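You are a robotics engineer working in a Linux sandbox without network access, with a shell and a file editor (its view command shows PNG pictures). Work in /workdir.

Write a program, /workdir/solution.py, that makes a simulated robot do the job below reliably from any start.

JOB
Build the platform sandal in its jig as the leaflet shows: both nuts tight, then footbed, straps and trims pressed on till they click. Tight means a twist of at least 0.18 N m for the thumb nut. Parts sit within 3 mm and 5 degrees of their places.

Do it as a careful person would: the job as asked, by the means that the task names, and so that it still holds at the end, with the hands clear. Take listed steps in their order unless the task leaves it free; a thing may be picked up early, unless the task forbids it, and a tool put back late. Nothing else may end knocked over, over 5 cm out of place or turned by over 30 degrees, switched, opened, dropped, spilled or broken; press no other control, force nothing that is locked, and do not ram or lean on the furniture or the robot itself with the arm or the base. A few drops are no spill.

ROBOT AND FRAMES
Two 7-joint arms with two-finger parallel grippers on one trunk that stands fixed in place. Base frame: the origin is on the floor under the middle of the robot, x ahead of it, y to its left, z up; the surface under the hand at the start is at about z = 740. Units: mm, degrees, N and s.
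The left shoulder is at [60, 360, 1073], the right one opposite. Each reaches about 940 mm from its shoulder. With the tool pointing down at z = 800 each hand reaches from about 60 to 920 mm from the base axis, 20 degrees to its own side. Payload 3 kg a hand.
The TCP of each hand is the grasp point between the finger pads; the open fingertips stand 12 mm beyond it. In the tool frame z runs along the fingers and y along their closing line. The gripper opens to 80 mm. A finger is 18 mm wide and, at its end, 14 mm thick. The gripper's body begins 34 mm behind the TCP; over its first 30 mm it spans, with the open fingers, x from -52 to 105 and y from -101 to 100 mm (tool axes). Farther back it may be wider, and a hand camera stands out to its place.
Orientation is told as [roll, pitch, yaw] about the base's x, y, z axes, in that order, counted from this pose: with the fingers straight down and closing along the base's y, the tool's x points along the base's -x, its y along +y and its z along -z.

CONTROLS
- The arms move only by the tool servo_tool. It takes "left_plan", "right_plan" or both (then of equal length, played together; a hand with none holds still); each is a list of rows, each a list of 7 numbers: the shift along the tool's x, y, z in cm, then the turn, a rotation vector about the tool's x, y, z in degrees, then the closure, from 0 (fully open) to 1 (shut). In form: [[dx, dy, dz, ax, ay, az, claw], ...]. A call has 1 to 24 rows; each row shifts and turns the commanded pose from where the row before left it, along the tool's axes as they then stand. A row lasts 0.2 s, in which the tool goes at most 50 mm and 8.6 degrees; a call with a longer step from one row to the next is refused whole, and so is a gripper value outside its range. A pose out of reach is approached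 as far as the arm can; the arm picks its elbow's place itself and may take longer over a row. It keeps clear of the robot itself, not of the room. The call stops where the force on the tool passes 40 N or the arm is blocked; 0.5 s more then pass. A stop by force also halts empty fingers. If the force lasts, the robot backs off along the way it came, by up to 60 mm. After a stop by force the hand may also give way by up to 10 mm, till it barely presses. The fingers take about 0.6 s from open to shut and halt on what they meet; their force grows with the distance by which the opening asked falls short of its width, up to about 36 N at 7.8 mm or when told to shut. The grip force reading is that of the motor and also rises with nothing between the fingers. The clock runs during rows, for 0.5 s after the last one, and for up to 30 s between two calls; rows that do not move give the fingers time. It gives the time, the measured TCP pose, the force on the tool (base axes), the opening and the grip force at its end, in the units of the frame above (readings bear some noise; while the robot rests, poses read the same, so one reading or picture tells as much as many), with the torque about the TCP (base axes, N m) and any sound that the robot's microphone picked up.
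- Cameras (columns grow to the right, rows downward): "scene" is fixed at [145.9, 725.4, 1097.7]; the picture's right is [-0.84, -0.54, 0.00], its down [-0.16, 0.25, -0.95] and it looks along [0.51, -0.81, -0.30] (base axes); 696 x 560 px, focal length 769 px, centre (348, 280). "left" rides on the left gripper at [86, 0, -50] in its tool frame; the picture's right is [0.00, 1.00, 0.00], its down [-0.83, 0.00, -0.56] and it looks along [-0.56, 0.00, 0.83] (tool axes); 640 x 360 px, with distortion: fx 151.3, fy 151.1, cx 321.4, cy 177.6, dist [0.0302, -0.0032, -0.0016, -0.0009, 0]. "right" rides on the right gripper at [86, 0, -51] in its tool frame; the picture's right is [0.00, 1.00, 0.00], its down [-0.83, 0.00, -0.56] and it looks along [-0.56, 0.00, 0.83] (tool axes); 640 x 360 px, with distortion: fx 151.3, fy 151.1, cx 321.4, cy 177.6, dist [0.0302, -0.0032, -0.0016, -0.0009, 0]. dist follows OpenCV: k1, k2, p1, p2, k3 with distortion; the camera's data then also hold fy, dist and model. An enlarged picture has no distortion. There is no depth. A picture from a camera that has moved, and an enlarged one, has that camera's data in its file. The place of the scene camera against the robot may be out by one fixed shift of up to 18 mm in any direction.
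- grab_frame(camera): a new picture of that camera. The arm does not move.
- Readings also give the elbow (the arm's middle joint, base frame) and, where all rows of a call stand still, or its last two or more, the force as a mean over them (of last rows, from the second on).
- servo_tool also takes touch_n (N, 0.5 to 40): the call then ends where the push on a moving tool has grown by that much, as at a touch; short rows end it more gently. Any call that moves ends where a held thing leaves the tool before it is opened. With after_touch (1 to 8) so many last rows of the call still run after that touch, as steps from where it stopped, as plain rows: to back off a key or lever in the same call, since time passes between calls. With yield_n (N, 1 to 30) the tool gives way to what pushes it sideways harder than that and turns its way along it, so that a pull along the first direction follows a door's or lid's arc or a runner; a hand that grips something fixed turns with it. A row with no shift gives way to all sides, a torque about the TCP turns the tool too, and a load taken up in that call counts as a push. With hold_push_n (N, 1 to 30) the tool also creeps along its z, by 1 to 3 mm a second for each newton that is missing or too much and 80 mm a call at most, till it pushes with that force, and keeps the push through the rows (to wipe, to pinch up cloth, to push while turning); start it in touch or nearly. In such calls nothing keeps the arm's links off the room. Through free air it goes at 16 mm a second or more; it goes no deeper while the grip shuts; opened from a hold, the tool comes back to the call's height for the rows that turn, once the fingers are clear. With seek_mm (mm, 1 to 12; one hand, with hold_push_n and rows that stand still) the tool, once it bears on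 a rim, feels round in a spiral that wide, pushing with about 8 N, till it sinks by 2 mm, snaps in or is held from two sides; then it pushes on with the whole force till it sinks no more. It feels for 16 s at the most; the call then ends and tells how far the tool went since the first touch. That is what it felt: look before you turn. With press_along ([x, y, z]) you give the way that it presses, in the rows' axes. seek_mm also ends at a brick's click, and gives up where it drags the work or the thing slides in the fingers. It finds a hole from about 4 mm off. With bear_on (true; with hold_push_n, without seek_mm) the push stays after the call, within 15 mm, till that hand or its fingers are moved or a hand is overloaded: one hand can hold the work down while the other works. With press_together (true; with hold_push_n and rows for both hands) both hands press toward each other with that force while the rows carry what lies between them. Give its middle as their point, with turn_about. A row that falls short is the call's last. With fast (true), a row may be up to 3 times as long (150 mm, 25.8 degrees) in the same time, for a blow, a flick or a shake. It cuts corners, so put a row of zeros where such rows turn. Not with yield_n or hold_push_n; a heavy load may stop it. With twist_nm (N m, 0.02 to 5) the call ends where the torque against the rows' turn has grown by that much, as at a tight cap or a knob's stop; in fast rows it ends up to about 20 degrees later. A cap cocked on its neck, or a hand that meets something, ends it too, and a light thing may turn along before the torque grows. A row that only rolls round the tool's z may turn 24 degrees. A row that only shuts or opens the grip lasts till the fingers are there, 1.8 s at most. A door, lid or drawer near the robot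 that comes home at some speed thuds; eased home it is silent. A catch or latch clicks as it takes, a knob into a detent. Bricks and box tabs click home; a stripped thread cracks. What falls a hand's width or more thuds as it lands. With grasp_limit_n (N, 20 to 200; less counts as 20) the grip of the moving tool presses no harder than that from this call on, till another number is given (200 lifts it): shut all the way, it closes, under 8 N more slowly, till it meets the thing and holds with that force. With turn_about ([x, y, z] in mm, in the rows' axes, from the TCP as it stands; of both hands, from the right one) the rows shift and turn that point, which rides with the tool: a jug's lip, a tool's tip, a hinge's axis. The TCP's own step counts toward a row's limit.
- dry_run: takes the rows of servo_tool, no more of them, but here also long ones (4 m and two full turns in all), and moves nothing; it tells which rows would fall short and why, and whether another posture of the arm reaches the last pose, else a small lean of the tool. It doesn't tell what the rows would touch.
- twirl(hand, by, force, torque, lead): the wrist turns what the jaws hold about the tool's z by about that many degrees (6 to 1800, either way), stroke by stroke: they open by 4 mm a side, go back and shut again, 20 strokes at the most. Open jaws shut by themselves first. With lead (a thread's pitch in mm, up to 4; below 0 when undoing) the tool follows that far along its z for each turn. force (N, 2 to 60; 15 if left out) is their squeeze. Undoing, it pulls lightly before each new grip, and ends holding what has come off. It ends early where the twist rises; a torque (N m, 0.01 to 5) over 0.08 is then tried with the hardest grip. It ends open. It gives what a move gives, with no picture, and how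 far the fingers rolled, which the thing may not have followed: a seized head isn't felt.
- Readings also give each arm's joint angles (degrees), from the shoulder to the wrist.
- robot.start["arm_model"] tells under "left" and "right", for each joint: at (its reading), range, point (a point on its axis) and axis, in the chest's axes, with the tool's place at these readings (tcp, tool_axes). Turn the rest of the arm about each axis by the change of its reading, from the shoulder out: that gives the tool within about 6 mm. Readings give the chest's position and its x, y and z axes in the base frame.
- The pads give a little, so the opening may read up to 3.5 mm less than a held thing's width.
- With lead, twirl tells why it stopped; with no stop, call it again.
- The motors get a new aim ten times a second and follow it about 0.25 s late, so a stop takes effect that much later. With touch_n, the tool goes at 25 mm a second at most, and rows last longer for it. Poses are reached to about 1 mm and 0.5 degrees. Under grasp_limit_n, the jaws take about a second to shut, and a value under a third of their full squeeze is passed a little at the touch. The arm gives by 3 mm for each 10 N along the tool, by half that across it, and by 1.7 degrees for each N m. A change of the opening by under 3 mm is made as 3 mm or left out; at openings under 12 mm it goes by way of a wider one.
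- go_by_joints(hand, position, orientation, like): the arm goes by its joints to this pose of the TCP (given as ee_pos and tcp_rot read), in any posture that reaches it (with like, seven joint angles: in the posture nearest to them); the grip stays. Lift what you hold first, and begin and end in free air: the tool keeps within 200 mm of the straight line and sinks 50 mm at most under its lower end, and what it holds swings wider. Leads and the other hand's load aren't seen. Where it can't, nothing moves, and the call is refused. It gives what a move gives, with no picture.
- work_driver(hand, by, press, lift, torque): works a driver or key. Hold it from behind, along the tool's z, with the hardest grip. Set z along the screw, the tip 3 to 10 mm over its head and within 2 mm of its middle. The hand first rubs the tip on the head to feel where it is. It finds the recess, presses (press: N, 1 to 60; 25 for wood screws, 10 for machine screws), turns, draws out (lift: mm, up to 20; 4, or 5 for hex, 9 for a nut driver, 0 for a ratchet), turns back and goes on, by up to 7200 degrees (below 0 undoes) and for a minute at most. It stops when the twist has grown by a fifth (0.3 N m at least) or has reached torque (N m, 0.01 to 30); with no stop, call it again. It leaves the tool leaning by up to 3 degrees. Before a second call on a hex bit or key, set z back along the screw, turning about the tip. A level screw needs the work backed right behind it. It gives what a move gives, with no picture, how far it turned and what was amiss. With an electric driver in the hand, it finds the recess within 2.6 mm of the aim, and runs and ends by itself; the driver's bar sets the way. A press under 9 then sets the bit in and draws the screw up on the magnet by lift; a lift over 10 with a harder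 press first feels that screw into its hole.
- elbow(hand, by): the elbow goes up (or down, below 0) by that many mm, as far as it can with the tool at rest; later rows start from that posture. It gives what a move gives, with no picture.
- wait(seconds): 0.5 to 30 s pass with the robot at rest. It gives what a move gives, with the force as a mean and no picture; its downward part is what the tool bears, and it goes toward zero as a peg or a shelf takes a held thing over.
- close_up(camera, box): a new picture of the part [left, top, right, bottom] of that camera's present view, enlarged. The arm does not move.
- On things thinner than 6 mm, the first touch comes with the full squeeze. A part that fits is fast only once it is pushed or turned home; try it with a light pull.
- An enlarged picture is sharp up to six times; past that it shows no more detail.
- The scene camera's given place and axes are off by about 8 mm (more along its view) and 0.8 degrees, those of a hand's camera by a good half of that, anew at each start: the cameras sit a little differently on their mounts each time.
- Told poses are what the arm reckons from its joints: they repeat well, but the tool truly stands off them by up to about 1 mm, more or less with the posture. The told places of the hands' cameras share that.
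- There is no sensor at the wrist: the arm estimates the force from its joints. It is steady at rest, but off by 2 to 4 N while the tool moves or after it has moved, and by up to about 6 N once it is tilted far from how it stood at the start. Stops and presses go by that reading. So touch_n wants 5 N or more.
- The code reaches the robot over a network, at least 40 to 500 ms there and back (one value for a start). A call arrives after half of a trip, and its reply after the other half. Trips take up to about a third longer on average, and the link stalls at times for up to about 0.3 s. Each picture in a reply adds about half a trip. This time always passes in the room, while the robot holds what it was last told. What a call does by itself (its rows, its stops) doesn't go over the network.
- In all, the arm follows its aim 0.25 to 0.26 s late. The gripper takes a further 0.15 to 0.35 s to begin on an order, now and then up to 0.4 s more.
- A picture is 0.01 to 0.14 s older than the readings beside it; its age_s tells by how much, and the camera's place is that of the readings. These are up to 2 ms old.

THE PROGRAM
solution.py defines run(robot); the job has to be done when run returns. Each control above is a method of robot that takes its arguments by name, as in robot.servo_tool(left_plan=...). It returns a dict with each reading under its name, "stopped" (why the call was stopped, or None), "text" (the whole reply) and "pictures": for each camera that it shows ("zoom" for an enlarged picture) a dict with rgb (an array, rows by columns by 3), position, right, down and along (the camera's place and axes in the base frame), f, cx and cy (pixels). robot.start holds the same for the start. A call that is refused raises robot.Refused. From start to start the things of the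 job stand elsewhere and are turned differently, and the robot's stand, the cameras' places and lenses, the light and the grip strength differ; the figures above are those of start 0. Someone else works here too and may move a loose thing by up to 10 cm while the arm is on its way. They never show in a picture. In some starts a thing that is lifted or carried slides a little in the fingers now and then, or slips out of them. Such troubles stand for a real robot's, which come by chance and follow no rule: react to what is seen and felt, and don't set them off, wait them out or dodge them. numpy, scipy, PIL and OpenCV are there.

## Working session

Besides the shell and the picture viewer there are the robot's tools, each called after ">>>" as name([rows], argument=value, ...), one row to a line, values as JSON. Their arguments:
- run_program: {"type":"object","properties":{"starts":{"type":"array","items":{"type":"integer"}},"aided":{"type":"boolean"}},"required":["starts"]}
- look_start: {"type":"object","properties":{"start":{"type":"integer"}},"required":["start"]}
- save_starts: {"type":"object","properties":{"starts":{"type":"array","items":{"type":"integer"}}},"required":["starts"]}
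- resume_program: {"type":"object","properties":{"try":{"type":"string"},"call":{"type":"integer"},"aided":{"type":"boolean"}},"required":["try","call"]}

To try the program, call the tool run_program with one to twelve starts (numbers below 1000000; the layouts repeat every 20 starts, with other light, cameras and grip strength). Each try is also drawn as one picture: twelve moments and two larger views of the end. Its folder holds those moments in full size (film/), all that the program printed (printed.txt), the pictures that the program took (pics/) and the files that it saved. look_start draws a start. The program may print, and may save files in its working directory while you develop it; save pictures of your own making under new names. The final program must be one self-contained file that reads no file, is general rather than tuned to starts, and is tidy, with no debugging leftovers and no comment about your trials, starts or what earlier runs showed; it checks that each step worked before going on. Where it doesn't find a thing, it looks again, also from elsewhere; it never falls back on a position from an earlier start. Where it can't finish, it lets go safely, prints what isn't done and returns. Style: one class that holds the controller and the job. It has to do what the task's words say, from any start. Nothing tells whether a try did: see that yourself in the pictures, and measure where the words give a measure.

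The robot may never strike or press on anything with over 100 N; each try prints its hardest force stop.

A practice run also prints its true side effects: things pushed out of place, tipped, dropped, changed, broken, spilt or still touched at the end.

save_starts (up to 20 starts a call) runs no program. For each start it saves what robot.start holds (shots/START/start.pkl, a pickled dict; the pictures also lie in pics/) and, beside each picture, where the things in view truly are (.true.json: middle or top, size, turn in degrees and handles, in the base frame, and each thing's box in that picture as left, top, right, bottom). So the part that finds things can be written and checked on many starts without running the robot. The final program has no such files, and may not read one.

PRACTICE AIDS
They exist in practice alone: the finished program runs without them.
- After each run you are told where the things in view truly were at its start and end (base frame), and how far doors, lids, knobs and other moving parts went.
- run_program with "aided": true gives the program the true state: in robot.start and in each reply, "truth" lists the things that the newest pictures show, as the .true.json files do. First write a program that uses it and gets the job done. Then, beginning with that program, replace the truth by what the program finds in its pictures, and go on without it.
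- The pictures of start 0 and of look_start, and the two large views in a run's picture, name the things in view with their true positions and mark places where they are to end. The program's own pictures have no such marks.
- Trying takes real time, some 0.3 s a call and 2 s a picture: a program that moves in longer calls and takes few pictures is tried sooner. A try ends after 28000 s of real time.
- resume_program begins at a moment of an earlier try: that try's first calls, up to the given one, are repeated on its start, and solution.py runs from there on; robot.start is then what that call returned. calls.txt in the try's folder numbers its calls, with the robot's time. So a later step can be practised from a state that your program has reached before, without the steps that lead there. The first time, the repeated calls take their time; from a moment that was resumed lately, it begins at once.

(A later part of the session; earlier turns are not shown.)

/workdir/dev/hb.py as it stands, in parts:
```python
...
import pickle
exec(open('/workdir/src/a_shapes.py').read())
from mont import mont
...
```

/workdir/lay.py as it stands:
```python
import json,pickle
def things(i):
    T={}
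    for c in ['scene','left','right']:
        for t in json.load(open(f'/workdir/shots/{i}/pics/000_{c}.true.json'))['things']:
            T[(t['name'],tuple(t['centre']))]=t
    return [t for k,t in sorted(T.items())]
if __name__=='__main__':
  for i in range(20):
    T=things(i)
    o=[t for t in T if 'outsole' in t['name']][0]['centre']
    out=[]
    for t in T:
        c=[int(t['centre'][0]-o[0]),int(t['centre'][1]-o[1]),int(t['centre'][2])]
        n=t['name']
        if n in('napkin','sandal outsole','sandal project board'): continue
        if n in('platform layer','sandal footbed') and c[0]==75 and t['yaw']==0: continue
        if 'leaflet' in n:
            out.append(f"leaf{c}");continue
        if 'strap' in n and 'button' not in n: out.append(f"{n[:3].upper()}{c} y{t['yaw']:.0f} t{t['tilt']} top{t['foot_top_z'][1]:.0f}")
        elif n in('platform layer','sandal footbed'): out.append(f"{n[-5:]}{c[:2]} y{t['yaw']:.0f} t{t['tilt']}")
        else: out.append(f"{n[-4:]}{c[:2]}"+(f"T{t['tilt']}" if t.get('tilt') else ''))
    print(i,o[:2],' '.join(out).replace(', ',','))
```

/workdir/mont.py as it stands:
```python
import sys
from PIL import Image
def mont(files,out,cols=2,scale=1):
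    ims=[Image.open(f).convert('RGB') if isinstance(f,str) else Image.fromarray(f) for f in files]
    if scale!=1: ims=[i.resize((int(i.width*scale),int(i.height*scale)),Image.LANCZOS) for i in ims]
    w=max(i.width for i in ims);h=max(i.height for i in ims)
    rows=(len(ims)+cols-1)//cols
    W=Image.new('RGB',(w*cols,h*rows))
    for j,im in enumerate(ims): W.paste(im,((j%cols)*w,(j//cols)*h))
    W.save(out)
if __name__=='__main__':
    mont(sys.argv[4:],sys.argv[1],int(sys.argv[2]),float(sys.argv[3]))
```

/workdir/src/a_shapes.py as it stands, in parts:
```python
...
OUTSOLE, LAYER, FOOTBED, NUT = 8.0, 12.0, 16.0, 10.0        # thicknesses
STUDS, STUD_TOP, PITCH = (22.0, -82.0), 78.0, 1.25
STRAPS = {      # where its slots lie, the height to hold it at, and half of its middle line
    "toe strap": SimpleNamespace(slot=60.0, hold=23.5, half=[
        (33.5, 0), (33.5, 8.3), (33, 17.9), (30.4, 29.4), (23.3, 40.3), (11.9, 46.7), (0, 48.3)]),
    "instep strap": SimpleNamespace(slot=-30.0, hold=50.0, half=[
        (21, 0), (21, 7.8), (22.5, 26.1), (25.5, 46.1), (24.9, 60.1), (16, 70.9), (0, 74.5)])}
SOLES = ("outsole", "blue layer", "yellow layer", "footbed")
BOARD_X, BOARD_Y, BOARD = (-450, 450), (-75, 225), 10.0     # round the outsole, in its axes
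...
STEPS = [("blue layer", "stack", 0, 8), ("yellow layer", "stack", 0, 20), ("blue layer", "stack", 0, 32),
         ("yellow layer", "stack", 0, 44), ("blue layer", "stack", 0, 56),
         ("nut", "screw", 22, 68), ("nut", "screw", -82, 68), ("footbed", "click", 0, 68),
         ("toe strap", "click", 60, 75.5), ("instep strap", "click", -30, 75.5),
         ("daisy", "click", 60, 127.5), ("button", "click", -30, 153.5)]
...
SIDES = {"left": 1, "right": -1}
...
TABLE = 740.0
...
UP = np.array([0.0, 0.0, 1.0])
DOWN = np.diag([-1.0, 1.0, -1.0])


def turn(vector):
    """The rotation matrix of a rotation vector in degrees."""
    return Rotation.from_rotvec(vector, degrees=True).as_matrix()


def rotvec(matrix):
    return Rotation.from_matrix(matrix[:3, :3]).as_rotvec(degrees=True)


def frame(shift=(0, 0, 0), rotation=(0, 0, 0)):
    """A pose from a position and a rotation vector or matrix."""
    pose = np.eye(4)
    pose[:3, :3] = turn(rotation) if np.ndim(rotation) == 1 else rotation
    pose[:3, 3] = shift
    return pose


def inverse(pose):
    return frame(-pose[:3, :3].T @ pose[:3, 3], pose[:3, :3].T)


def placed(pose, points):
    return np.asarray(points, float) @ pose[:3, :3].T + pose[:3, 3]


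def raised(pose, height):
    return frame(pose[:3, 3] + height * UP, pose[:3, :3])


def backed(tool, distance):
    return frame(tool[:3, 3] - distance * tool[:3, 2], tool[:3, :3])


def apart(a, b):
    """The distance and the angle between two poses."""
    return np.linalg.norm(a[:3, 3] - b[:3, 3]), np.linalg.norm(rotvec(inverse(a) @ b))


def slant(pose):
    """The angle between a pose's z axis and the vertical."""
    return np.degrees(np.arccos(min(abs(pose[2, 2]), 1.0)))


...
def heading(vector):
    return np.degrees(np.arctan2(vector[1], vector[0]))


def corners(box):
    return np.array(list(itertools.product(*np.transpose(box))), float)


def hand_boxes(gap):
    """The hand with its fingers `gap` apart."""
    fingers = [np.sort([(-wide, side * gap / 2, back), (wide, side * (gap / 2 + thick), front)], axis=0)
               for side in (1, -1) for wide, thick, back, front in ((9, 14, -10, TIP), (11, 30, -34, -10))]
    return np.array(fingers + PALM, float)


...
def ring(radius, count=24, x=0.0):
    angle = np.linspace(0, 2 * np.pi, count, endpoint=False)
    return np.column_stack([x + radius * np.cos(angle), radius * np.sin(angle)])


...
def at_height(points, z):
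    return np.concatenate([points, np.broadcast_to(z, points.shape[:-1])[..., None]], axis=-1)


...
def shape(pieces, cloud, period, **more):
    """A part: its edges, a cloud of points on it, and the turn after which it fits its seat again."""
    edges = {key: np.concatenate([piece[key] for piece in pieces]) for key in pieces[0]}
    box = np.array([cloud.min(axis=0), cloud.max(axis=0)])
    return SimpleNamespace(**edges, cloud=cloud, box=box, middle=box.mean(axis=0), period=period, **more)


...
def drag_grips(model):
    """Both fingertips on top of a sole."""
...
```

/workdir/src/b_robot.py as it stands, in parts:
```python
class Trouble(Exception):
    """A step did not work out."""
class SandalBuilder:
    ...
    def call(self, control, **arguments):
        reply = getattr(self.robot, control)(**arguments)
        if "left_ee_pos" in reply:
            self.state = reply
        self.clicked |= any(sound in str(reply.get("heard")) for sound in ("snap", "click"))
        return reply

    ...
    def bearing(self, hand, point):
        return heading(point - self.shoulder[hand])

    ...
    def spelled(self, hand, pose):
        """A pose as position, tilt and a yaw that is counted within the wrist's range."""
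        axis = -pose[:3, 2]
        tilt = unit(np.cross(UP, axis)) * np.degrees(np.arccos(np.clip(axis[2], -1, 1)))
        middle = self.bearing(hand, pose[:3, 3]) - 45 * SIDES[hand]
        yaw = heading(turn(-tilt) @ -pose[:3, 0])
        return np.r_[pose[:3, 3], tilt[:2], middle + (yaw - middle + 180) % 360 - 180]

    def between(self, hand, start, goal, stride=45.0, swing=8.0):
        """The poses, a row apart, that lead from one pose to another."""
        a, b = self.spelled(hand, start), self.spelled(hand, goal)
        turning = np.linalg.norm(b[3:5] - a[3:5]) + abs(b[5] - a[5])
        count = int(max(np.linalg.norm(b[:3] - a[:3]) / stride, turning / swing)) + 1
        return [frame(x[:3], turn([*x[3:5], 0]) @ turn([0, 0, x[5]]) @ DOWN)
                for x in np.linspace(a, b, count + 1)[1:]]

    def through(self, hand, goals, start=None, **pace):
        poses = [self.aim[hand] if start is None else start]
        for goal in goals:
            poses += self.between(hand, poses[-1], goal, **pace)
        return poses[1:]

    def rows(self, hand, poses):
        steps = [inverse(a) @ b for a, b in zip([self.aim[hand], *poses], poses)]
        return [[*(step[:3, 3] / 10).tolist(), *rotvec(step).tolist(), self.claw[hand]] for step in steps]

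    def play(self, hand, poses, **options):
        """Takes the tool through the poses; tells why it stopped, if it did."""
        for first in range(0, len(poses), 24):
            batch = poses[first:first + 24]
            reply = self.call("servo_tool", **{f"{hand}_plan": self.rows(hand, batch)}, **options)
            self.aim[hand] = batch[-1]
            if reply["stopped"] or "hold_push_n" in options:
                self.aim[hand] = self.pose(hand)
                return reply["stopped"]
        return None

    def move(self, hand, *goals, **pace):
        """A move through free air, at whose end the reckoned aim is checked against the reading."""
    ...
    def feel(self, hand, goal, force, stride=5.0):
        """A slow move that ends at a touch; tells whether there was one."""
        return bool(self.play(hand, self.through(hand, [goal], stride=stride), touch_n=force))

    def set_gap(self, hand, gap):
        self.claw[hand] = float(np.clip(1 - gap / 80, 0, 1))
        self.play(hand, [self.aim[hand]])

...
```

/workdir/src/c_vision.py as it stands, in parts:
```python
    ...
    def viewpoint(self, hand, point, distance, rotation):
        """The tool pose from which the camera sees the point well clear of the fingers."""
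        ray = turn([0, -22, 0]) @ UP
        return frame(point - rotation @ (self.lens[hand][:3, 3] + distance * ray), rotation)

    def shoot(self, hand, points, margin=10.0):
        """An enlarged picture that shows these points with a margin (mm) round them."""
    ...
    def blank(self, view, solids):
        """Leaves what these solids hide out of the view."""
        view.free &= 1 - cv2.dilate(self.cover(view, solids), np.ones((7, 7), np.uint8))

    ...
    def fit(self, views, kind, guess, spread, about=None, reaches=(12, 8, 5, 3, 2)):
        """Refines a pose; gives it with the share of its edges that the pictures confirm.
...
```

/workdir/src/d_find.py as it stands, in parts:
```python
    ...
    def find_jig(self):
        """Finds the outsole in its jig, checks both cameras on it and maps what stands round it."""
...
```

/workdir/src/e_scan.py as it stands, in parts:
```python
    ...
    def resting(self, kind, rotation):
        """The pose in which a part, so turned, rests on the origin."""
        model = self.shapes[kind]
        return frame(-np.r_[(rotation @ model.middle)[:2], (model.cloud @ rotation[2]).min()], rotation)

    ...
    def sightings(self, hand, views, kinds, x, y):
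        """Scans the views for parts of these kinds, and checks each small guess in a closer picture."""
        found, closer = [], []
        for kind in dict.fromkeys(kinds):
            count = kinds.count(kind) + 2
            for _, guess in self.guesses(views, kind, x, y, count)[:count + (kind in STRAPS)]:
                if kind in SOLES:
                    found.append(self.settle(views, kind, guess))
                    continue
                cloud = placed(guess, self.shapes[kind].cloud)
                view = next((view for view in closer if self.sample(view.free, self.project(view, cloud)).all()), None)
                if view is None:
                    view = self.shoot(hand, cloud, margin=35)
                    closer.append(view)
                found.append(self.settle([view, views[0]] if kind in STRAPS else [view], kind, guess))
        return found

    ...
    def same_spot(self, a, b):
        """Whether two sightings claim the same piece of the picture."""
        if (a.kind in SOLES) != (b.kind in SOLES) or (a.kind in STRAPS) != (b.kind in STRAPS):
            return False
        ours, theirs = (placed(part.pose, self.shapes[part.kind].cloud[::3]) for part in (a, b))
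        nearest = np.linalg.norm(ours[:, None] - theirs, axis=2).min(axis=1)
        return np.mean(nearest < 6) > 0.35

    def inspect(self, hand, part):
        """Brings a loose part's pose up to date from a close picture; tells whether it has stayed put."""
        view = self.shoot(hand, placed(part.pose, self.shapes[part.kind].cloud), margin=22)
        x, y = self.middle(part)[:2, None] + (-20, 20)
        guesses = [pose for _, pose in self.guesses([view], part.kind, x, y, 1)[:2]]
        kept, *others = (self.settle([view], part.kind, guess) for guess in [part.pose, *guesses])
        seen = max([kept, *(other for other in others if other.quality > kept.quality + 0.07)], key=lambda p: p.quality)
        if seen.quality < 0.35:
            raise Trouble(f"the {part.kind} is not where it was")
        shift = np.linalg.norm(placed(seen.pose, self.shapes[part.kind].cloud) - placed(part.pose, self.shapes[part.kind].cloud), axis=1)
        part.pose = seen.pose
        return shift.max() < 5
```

```bash
cd /workdir && cat > src/f_plan.py <<'E'

    # ---- Keeping clear ----

    def level(self):
        return TABLE + BOARD if self.board is None else self.board[2, 3]

    def ground(self, points):
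        """The height of the board or the table under the points."""
        if self.board is None:
            return np.full(points.shape[:-1], self.level())
        x, y = np.moveaxis((points[..., :2] - self.board[:2, 3]) @ self.board[:2, :2], -1, 0)
        return self.level() - BOARD * ((np.abs(x) > BOARD_X[1]) | (y < BOARD_Y[0]) | (y > BOARD_Y[1]))

    def cloud(self, kind, pose):
        return placed(pose, self.shapes[kind].cloud)

    def sandal_solids(self):
        if self.sandal is None:
            return []
        studs = [np.vstack([at_height(ring(4, 8, x), z) for z in np.linspace(OUTSOLE, STUD_TOP, 15)]) for x in STUDS]
        return ([placed(self.sandal, stud) for stud in studs] + [self.cloud("outsole", self.sandal)]
                + [self.cloud(part.kind, self.sandal @ part.pose) for part in self.built])

    def obstacles(self, but=None):
        return np.vstack([self.room, *self.sandal_solids(),
                          *(self.cloud(part.kind, part.pose) for part in self.parts if part is not but)])

    @staticmethod
    def distance(pose, boxes, cloud):
        """How far the cloud's points keep from boxes in the pose's frame, up to 30 mm."""
        local = placed(inverse(pose), cloud)
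        local = local[((local > boxes[:, 0].min(axis=0) - 30) & (local < boxes[:, 1].max(axis=0) + 30)).all(axis=1)].T
        outside = np.maximum(boxes[:, 0, :, None] - local, local - boxes[:, 1, :, None])
        return outside.max(axis=1).min(initial=30.0)

    def clearance(self, tool, gap, cloud, load=None):
        """The room round a hand and its load; that over the ground, which is well known, counts more."""
        boxes = hand_boxes(gap)
        room = self.distance(tool, boxes, cloud)
        points = placed(tool, boxes[:, CORNERS, (0, 1, 2)].reshape(-1, 3))
        if load:
            room = min(room, self.distance(tool @ load.pose, self.shapes[load.kind].box[None], cloud))
            points = np.vstack([points, self.cloud(load.kind, tool @ load.pose)])
        return min(room, 4 * (points[:, 2] - self.ground(points)).min())

    def effort(self, hand, tool, gap, cloud):
        """How awkward it is to bring the hand to this pose and away again; infinite if it can't be done."""
        if tool[2, 2] > -0.57:
            return np.inf
        strain = max(self.strain(hand, pose) for pose in (tool, backed(tool, 100), raised(tool, 110)))
        room = 12.0
        for pose in (tool, *(backed(tool, d) for d in (15, 35, 65, 100)), *(raised(tool, h) for h in (20, 50, 100))):
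            if strain > 1 or room < 1.5:
                return np.inf
            room = min(room, self.clearance(pose, gap, cloud))
        return 10 / max(room, 0.1) + strain ** 4 + slant(tool) / 40

    def travel(self, hand, goal):
        """Goes to the goal over whatever is in the way, and no higher than need be."""
        start, cloud = self.aim[hand], self.obstacles()

        def room(pose):
            return self.clearance(pose, 80 * (1 - self.claw[hand]), cloud, self.load[hand])

        needed = min(15.0, room(start), room(goal)) - 0.5
        for height in min(start[2, 3], goal[2, 3]) + np.arange(0, 300, 25):
            up, over = (raised(pose, max(height - pose[2, 3], 0)) for pose in (start, goal))
            if all(room(pose) > needed for pose in self.through(hand, [over], up, stride=15)):
                break
        self.move(hand, up, over, goal)

    def park(self, hand):
        spot = frame(self.shoulder[hand] + (340, 20 * SIDES[hand], -30), DOWN)
        if apart(self.aim[hand], spot)[0] > 10:
            self.travel(hand, spot)

    def make_way(self, hand):
        self.park("right" if hand == "left" else "left")

    def look_from(self, hand, point, distance, attitudes):
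        """Takes the camera to look at a point, in the first of the attitudes that the arm can take."""
        self.make_way(hand)
        for attitude in attitudes:
            pose = self.viewpoint(hand, point, distance, self.attitude(hand, point, *attitude))
            if (self.strain(hand, pose) < 1 and self.clearance(pose, 80, self.obstacles()) > 10
                    and self.can_follow(hand, [pose])):
                return self.travel(hand, pose)
        raise Trouble(f"the {hand} camera can't get a view")

    # ---- Choosing how to take a part ----

    def holds(self, pose, grips, cloud):
        """The easiest ways for each hand to take a part where it lies."""
        found = []
        for hand in SIDES:
            rated = [SimpleNamespace(hand=hand, grip=grip, cost=self.effort(hand, pose @ grip.pose, grip.gap, cloud))
                     for grip in grips]
            found += best_first(rated)[:12]
        return found

    def plans(self, holds, seats, cloud):
        """The ways, best first, of taking a part with one of the holds and putting it on one of the seats."""
        return best_first([
            SimpleNamespace(hand=hold.hand, grip=hold.grip, seat=seat,
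                            cost=hold.cost + self.effort(hold.hand, seat @ hold.grip.pose, hold.grip.gap, cloud))
            for hold in holds for seat in seats])

    def direct_plans(self, part, pose, seats):
        others = self.obstacles(but=part)
        grips = [grip for grip in self.grips[part.kind] if grip.final]
        return self.plans(self.holds(pose, grips, np.vstack([others, self.cloud(part.kind, pose)])), seats, others)

    def spare_seats(self, kind, near, cloud):
        """For each free spot on the board, the nearest first, the poses in which a part could lie there."""
        tilts = [(0, 90, 0), (0, -90, 0), (0, 0, 0)] if kind in STRAPS else [(0, 0, 0)]
        rests = [frame(rotation=(0, 0, yaw)) @ self.resting(kind, turn(tilt))
                 for tilt in tilts for yaw in range(0, 360, 90 if kind in SOLES else 30)]
        spots = [self.board @ frame((side * x, y, 0)) for side in (1, -1) for x in (190, 250, 320) for y in (0, 75)]
        for spot in sorted(spots, key=lambda spot: apart(spot, near)[0]):
            yield [spot @ rest for rest in rests
                   if self.distance(spot @ rest, self.shapes[kind].box[None], cloud[cloud[:, 2] > self.level()]) > 20]

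    def plans_aside(self, part, seats):
        """Ways of moving a part to a spot from which it can go straight to its seat."""
        others = self.obstacles(but=part)
        holds = self.holds(part.pose, self.grips[part.kind], self.obstacles())
        for spares in self.spare_seats(part.kind, part.pose, others) if holds else ():
            plans, found = self.plans(holds, spares, others), []
            for spare in spares:
                ways = [plan for plan in plans if plan.seat is spare][:2]
                onward = ways and self.direct_plans(part, spare, seats)
                for plan in ways if onward else ():
                    plan.cost += onward[0].cost
                    found.append(plan)
            yield from best_first(found)[:4]

    def drag_plans(self, part):
        """Ways of drawing a sole toward the middle of the board."""
        others = self.obstacles(but=part)
        inward = -np.sign((inverse(self.board) @ part.pose)[0, 3]) * self.board[:3, 0]
        holds = self.holds(part.pose, drag_grips(self.shapes[part.kind]), others)
        for length in (90, 60, 30):
            seat = frame(length * inward) @ part.pose
            if self.distance(seat, self.shapes[part.kind].box[None], others[others[:, 2] > self.level()]) > 5:
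                yield from self.plans(holds, [seat], others)[:4]

    def first_sound(self, part, plans):
        """The first of the plans that the arm says it can follow."""
        for plan in itertools.islice(plans, 12):
            self.make_way(plan.hand)
            pick, place = part.pose @ plan.grip.pose, plan.seat @ plan.grip.pose
            if self.can_follow(plan.hand, [backed(pick, 100), pick, raised(pick, 100), raised(place, 110), place]):
                return plan
        return None
E
cat > src/g_job.py <<'E'

    # ---- Handling parts ----

    def reach_for(self, part, plan):
        """Brings the open hand to the part, looking on the way; gives up if the part lies elsewhere."""
        hand = plan.hand
        self.claw[hand] = 1 - plan.grip.gap / 80
        self.travel(hand, backed(part.pose @ plan.grip.pose, 100))
        if not self.inspect(hand, part):
            return False
        self.move(hand, backed(part.pose @ plan.grip.pose, 45))
        if not self.inspect(hand, part):
            self.move(hand, backed(self.aim[hand], 55))
            return False
        goal = part.pose @ plan.grip.pose
        if self.feel(hand, goal, 10) and apart(self.aim[hand], goal)[0] > 3:
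            self.move(hand, backed(self.aim[hand], 60))
            raise Trouble(f"the fingers met something on their way to the {part.kind}")
        return True

    def take(self, part, plan):
        """Shuts the fingers on the part and lifts it."""
        hand, width = plan.hand, plan.grip.width
        self.set_gap(hand, 0)
        if not 0.75 * width - 4 < self.gap(hand) < width + 4:
            self.let_go(hand, plan.grip.gap)
            raise Trouble(f"the fingers missed the {part.kind}")
        self.parts.remove(part)
        self.load[hand] = SimpleNamespace(kind=part.kind, pose=inverse(plan.grip.pose), gap=plan.grip.gap,
                                          width=self.gap(hand))
        self.move(hand, raised(self.aim[hand], 30), stride=15)
        self.check_load(hand)

    def check_load(self, hand):
        """Sees how the part sits between the fingers."""
        load = self.load[hand]
        view = self.shoot(hand, self.cloud(load.kind, self.pose(hand) @ load.pose), margin=12)

        def tried(x=0, z=0, pitch=0):
            guess = view.tool @ frame((x, 0, z), (0, pitch, 0)) @ load.pose
            return self.fit([view], load.kind, guess, (3, 1, 3, 2, 6, 2), about=view.tool)

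        pose, quality = tried()
        if quality < 0.45:
            others = itertools.starmap(tried, itertools.product((-6, 0, 6), (0, 6), (-12, 0, 12)))
            pose, quality = max(others, key=lambda other: other[1])
        if quality < 0.3 or self.gap(hand) < load.width / 2 - 1:
            raise Trouble(f"the {load.kind} is not in the fingers as it should be")
        load.pose = inverse(view.tool) @ pose

    def let_go(self, hand, gap):
        self.set_gap(hand, gap)
        self.load[hand] = None
        self.move(hand, backed(self.aim[hand], 100), stride=25)

    def set_down(self, hand, seat):
        """Lays the held part on the board."""
        load = self.load[hand]
        goal = seat @ inverse(load.pose)
        self.travel(hand, raised(goal, 30))
        self.feel(hand, raised(goal, -1), 6)
        self.parts.append(SimpleNamespace(kind=load.kind, pose=seat))
        self.let_go(hand, load.gap)

    def drag(self, part, plan):
        """Draws a sole over the board with the fingertips that rest on it."""
        hand, way = plan.hand, plan.seat[:3, 3] - part.pose[:3, 3]
        self.feel(hand, raised(self.aim[hand], -5), 5)
        start = self.aim[hand]
        self.play(hand, self.between(hand, start, frame(way) @ start, stride=5), hold_push_n=6)
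        part.pose = frame(0.85 * (self.aim[hand] - start)[:3, 3] * (1, 1, 0)) @ part.pose
        self.move(hand, raised(self.aim[hand], 100))
        self.inspect(hand, part)

    def fetch(self, kind, seats):
        """Gets a part into a hand so that it can go on a seat, first moving it if it lies awkwardly."""
        for _ in range(8):
            parts = sorted((part for part in self.parts if part.kind == kind),
                           key=lambda part: apart(part.pose, self.sandal)[0])
            if not parts:
                raise Trouble(f"no {kind} was found")
            part = parts[0]
            if plan := self.first_sound(part, self.direct_plans(part, part.pose, seats)):
                if self.reach_for(part, plan):
                    self.take(part, plan)
                    return plan
            elif plan := self.first_sound(part, self.plans_aside(part, seats)):
                if self.reach_for(part, plan):
                    self.take(part, plan)
                    self.set_down(plan.hand, plan.seat)
            elif kind in SOLES and (plan := self.first_sound(part, self.drag_plans(part))):
                if self.reach_for(part, plan):
                    self.drag(part, plan)
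            else:
                break
        raise Trouble(f"no hand can take the {kind} where it lies")

    # ---- Fitting parts to the sandal ----

    def sight(self, hand, kind, pose, spread=(2, 2, 1.5, 0.3, 0.3, 1.5)):
        """Fits a part that is on the sandal, near the given pose, to a new picture."""
        view = self.shoot(hand, self.cloud(kind, pose))
        if load := self.load[hand]:
            self.blank(view, [self.cloud(load.kind, view.tool @ load.pose)])
        return self.fit([view], kind, pose, spread)

    def sight_seat(self, hand, kind, seat):
        """Where a seat is, by a look at the part that bears it."""
        home = inverse(self.sandal) @ seat
        bearers = [part for part in self.built
                   if part.kind in SOLES or part.kind in STRAPS and abs(part.pose[0, 3] - home[0, 3]) < 10]
        expected = self.sandal @ bearers[-1].pose
        sole = bearers[-1].kind in SOLES
        pose, quality = self.sight(hand, bearers[-1].kind, expected, *(() if sole else ((2, 2, 1, 2, 2, 2),)))
        if quality < 0.3:
            return seat
        seen = pose @ inverse(expected) @ seat
        return frame(seen[:3, 3], [0, 0, heading(seen[:3, 0])])

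    def lower(self, hand, kind, seat, rise, slack):
        """Lowers the held part from `rise` above its seat till it bears, at most `slack` above it."""
        load = self.load[hand]
        for nudge in ((0, 0), (0, 0), (1, 0), (-1, 0), (0, 1), (0, -1)):
            if kind not in SOLES:
                self.travel(hand, raised(seat @ inverse(load.pose), 100))
                seat = self.sight_seat(hand, kind, seat)
            self.travel(hand, raised(seat @ inverse(load.pose), rise + 15))
            self.check_load(hand)
            goal = frame((*nudge, 0)) @ seat @ inverse(load.pose)
            if self.clearance(goal, load.width + 4, self.obstacles()) < 0.5:
                raise Trouble(f"the {kind} has slid too far in the fingers")
            self.move(hand, raised(goal, rise + 10), raised(goal, rise + 4), stride=6)
            self.feel(hand, raised(goal, -2), 20 if "layer" in kind else 6, stride=4)
            if self.clicked or self.pose(hand)[2, 3] - goal[2, 3] < slack:
                return
            self.move(hand, raised(goal, rise + 15), stride=15)
        raise Trouble(f"the {kind} would not go onto its seat")

    def press(self, hand):
        """Presses down, harder and harder, till there is a click."""
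        for force in (12, 20, 30):
            if not self.clicked:
                self.play(hand, [self.aim[hand]] * 8, hold_push_n=force, press_along=(-self.aim[hand][2, :3]).tolist())

    def screw_down(self, hand, seat):
        """Runs the nut in the fingers down its stud and tightens it."""
        for _ in range(6):
            reply = self.call("twirl", hand=hand, by=1800, force=15, torque=0.25, lead=PITCH)
            self.aim[hand], self.claw[hand], self.load[hand] = self.pose(hand), 1 - self.gap(hand) / 80, None
            if "twist" in (reply["stopped"] or ""):
                break
        point = self.aim[hand][:3, 3]
        self.move(hand, frame(point, self.attitude(hand, point, self.bearing(hand, point) - 45 * SIDES[hand])))
        self.set_gap(hand, 0)
        rest = self.state[f"{hand}_ft_torque"][2]
        for _ in range(30):
            self.play(hand, [self.aim[hand] @ frame(rotation=(0, 0, 2))])
            print("   twist", self.state[f"{hand}_ft_torque"][2], self.state[f"{hand}_tcp_rot"][2], self.gap(hand))
            if self.state[f"{hand}_ft_torque"][2] - rest > 0.4:
                break

    def confirm(self, hand, kind, home):
        """Looks whether a part sits on its seat; a sole also shows how the sandal now lies in its jig."""
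        seat = self.sandal @ home
        point = placed(seat, self.shapes[kind].middle)
        yaw = self.spelled(hand, self.aim[hand])[5]
        self.look_from(hand, point, 190, [(yaw + more, lean) for more in (0, 40, -40) for lean in (0, 15, 30)])
        pose, quality = self.sight(hand, kind, seat, (3, 3, 3, 2, 2, 3))
        distance, angle = apart(pose @ frame(self.shapes[kind].middle), seat @ frame(self.shapes[kind].middle))
        print("   confirm", kind, np.round(quality, 2), (inverse(seat) @ pose)[:3, 3], rotvec(inverse(seat) @ pose))
        if quality < 0.3 or distance > 3.5 or slant(pose) > 5:
            raise Trouble(f"the {kind} does not sit as it should")
        if kind in SOLES:
            self.sandal = frame([*pose[:2, 3], self.level()], [0, 0, heading(pose[:3, 0])])

    def carry_out(self, kind, fixing, x, z):
        home = frame((x, 0, z))
        above = NUT if fixing == "screw" else 0
        turns = range(0, 360, self.shapes[kind].period)
        plan = self.fetch(kind, [self.sandal @ home @ frame(rotation=(0, 0, yaw)) for yaw in turns])
        hand = plan.hand
        self.clicked = False
        if fixing == "stack":
            self.lower(hand, kind, plan.seat, STUD_TOP - z, 2.5)
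        elif fixing == "screw":
            self.lower(hand, kind, raised(plan.seat, above), 0, 2.5)
            self.screw_down(hand, plan.seat)
        else:
            self.lower(hand, kind, plan.seat, 10, 5)
            self.press(hand)
            if not self.clicked:
                print("   NO CLICK")
        self.let_go(hand, plan.grip.gap)
        self.confirm(hand, kind, home)
        self.built.append(SimpleNamespace(kind=kind, pose=home))

    def recover(self):
        """Lays down whatever a hand may still hold, and takes the hands clear."""
        for hand in SIDES:
            load = self.load[hand]
            if load and self.gap(hand) > load.width / 2 - 1:
                self.move(hand, raised(self.aim[hand], max(self.level() + 150 - self.aim[hand][2, 3], 0)), stride=15)
                others = self.obstacles()
                hold = SimpleNamespace(hand=hand, cost=0, grip=SimpleNamespace(pose=inverse(load.pose), gap=load.gap))
                for spares in self.spare_seats(load.kind, self.aim[hand], others):
                    if plans := self.plans([hold], spares, others):
                        self.set_down(hand, plans[0].seat)
                        break
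            self.load[hand] = None
            self.set_gap(hand, 80)

    def build(self):
        self.find_jig()
        self.survey()
        troubles = 0
        while len(self.built) < len(STEPS) and troubles < 3:
            try:
                self.carry_out(*STEPS[len(self.built)])
            except Trouble as trouble:
                print(trouble)
                troubles += 1
                self.recover()
                self.survey()
        for hand in SIDES:
            self.park(hand)
E
python - <<'E'
s=open('/workdir/src/a_shapes.py').read()
s=s.replace('''def corners(box):
    return np.array(list(itertools.product(*np.transpose(box))), float)
''','''def corners(box):
    return np.asarray(box, float)[CORNERS, (0, 1, 2)]


def best_first(options):
    return sorted((option for option in options if np.isfinite(option.cost)), key=lambda option: option.cost)
''').replace('''DOWN = np.diag([-1.0, 1.0, -1.0])
''','''DOWN = np.diag([-1.0, 1.0, -1.0])
CORNERS = np.array(list(itertools.product((0, 1), repeat=3)))
''')
open('/workdir/src/a_shapes.py','w').write(s)
s=open('/workdir/src/b_robot.py').read()
s=s.replace('''            poses += self.between(hand, poses[-1], goal, **pace)
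        return poses[1:]''','''            if max(apart(poses[-1], goal)) > 0.01:
                poses += self.between(hand, poses[-1], goal, **pace)
        return poses[1:] or poses''')
open('/workdir/src/b_robot.py','w').write(s)
s=open('/workdir/src/e_scan.py').read()
s=s.replace("placed(guess, self.shapes[kind].cloud)","self.cloud(kind, guess)").replace("placed(part.pose, self.shapes[part.kind].cloud[::3])","self.cloud(part.kind, part.pose)[::3]").replace("placed(part.pose, self.shapes[part.kind].cloud)","self.cloud(part.kind, part.pose)").replace("placed(seen.pose, self.shapes[part.kind].cloud)","self.cloud(part.kind, seen.pose)")
open('/workdir/src/e_scan.py','w').write(s)
E
cat > dev/fake.py <<'E'
"""A kinematic stand-in for the robot, to try the planner and the job's flow without pictures."""
from off import *
from lay import things
class Fake(SandalBuilder):
    def __init__(s,i,seed=0,o=None):
        st=pickle.load(open(f'/workdir/shots/{i}/start.pkl','rb'))
        super().__init__(SimpleNamespace(start=st,Refused=KeyError));s.T=things(i);s.out=[];s.rng=np.random.default_rng(seed)
        c=[t for t in s.T if 'outsole' in t['name']][0]['centre'];s.d=np.zeros(2) if o is None else np.subtract(o,c[:2])
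        s.J=frame([*(c[:2]+s.d),750],[0,0,-90]);s.w=80
    def pose(s,h): return s.aim[h] if hasattr(s,'aim') else super().pose(h)
    def gap(s,h): return s.w
    def play(s,h,poses,**k):
        s.rows(h,poses);s.aim[h]=poses[-1];s.clicked|='hold_push_n' in k
        m=max(s.strain(h,p) for p in poses)
        if m>1.05: s.out.append(f'!strain{m:.2f}')
    def can_follow(s,h,g): return True
    def find_outsole(s): return s.J
    def calibrate(s,h,o): return o
    def survey(s):
        s.parts=[]
        for t in s.T:
            n=t['name'];c=np.array(t['centre'],float);c[:2]+=s.d
            k=next((k for k in('toe strap','instep strap','nut','daisy','button','footbed','layer') if k in n),None)
            if not k: continue
            if k=='layer': k='yellow layer' if abs(abs(c[1]-s.J[1,3])-180)<30 else 'blue layer'
            R=turn([0,0,t['yaw']])
            if k in STRAPS and t['tilt']>45: R=turn([0,0,t['yaw']+s.rng.choice([0,90,180,270])])@turn([0,90,0])
            p=frame([c[0],c[1],750 if k!='button' or c[2]>750 else 740])@s.resting(k,R)
            if k in STRAPS:
                over=s.cloud(k,p)[:,0].max()-(s.J[0,3]+250)
                if over>0:p=frame([-over,0,0])@p
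            s.parts.append(SimpleNamespace(kind=k,pose=p))
    def inspect(s,h,p): return True
    def check_load(s,h): pass
    def sight(s,h,k,p,*a): return p,1
    def screw_down(s,*a): pass
    def take(s,part,plan):
        s.w=plan.grip.width;s.out.append(f"{plan.hand[0]}:{part.kind[:3]}"+('' if plan.grip.width>20 else 'W')+(f'/{slant(part.pose@plan.grip.pose):.0f}' if slant(part.pose@plan.grip.pose)>1 else '')+(f'({plan.cost:.0f})' if plan.cost>9 else ''));super().take(part,plan)
    def set_down(s,*a): s.out.append('>');super().set_down(*a)
    def drag(s,part,plan): s.out.append(f'drag/{slant(s.aim[plan.hand]):.0f}');super().drag(part,plan)
if __name__=='__main__':
    import builtins;P=print
    for a in sys.argv[1:]:
        i,*o=map(int,a.split(','))
        f=Fake(i,o=o or None);t=time.time()
        builtins.print=lambda *x:None if 'confirm' in str(x[0]) else f.out.append('['+str(x[0])+']')
        try:f.build()
        finally:builtins.print=P
        print(a,f'{time.time()-t:.0f}s',' '.join(f.out))
E
cd dev && python fake.py 0 2 5 2>&1 | tail -20
```

```text
0 9s r:blu r:yel l:blu l:yel drag/24 l:blu r:nut l:nut drag/0 r:foo l:toeW/20(15) > !strain1.11 r:toe/45 r:insW(9) > !strain1.16 l:ins/45 r:dai [no hand can take the button where it lies] [no hand can take the button where it lies] [no hand can take the button where it lies]
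Traceback (most recent call last):
  File "/workdir/dev/fake.py", line 47, in <module>
    try:f.build()
        ~~~~~~~^^
  File "<string>", line 1176, in build
  File "<string>", line 1138, in carry_out
  File "<string>", line 1047, in fetch
  File "/workdir/dev/fake.py", line 38, in take
    s.w=plan.grip.width;s.out.append(f"{plan.hand[0]}:{part.kind[:3]}"+('' if plan.grip.width>20 else 'W')+(f'/{slant(part.pose@plan.grip.pose):.0f}' if slant(part.pose@plan.grip.pose)>1 else '')+(f'({plan.cost:.0f})' if plan.cost>9 else ''));super().take(part,plan)
                                                                                                                                                                                                                                                   ~~~~~~~~~~~~^^^^^^^^^^^
  File "<string>", line 986, in take
ValueError: The truth value of an array with more than one element is ambiguous. Use a.any() or a.all()
```

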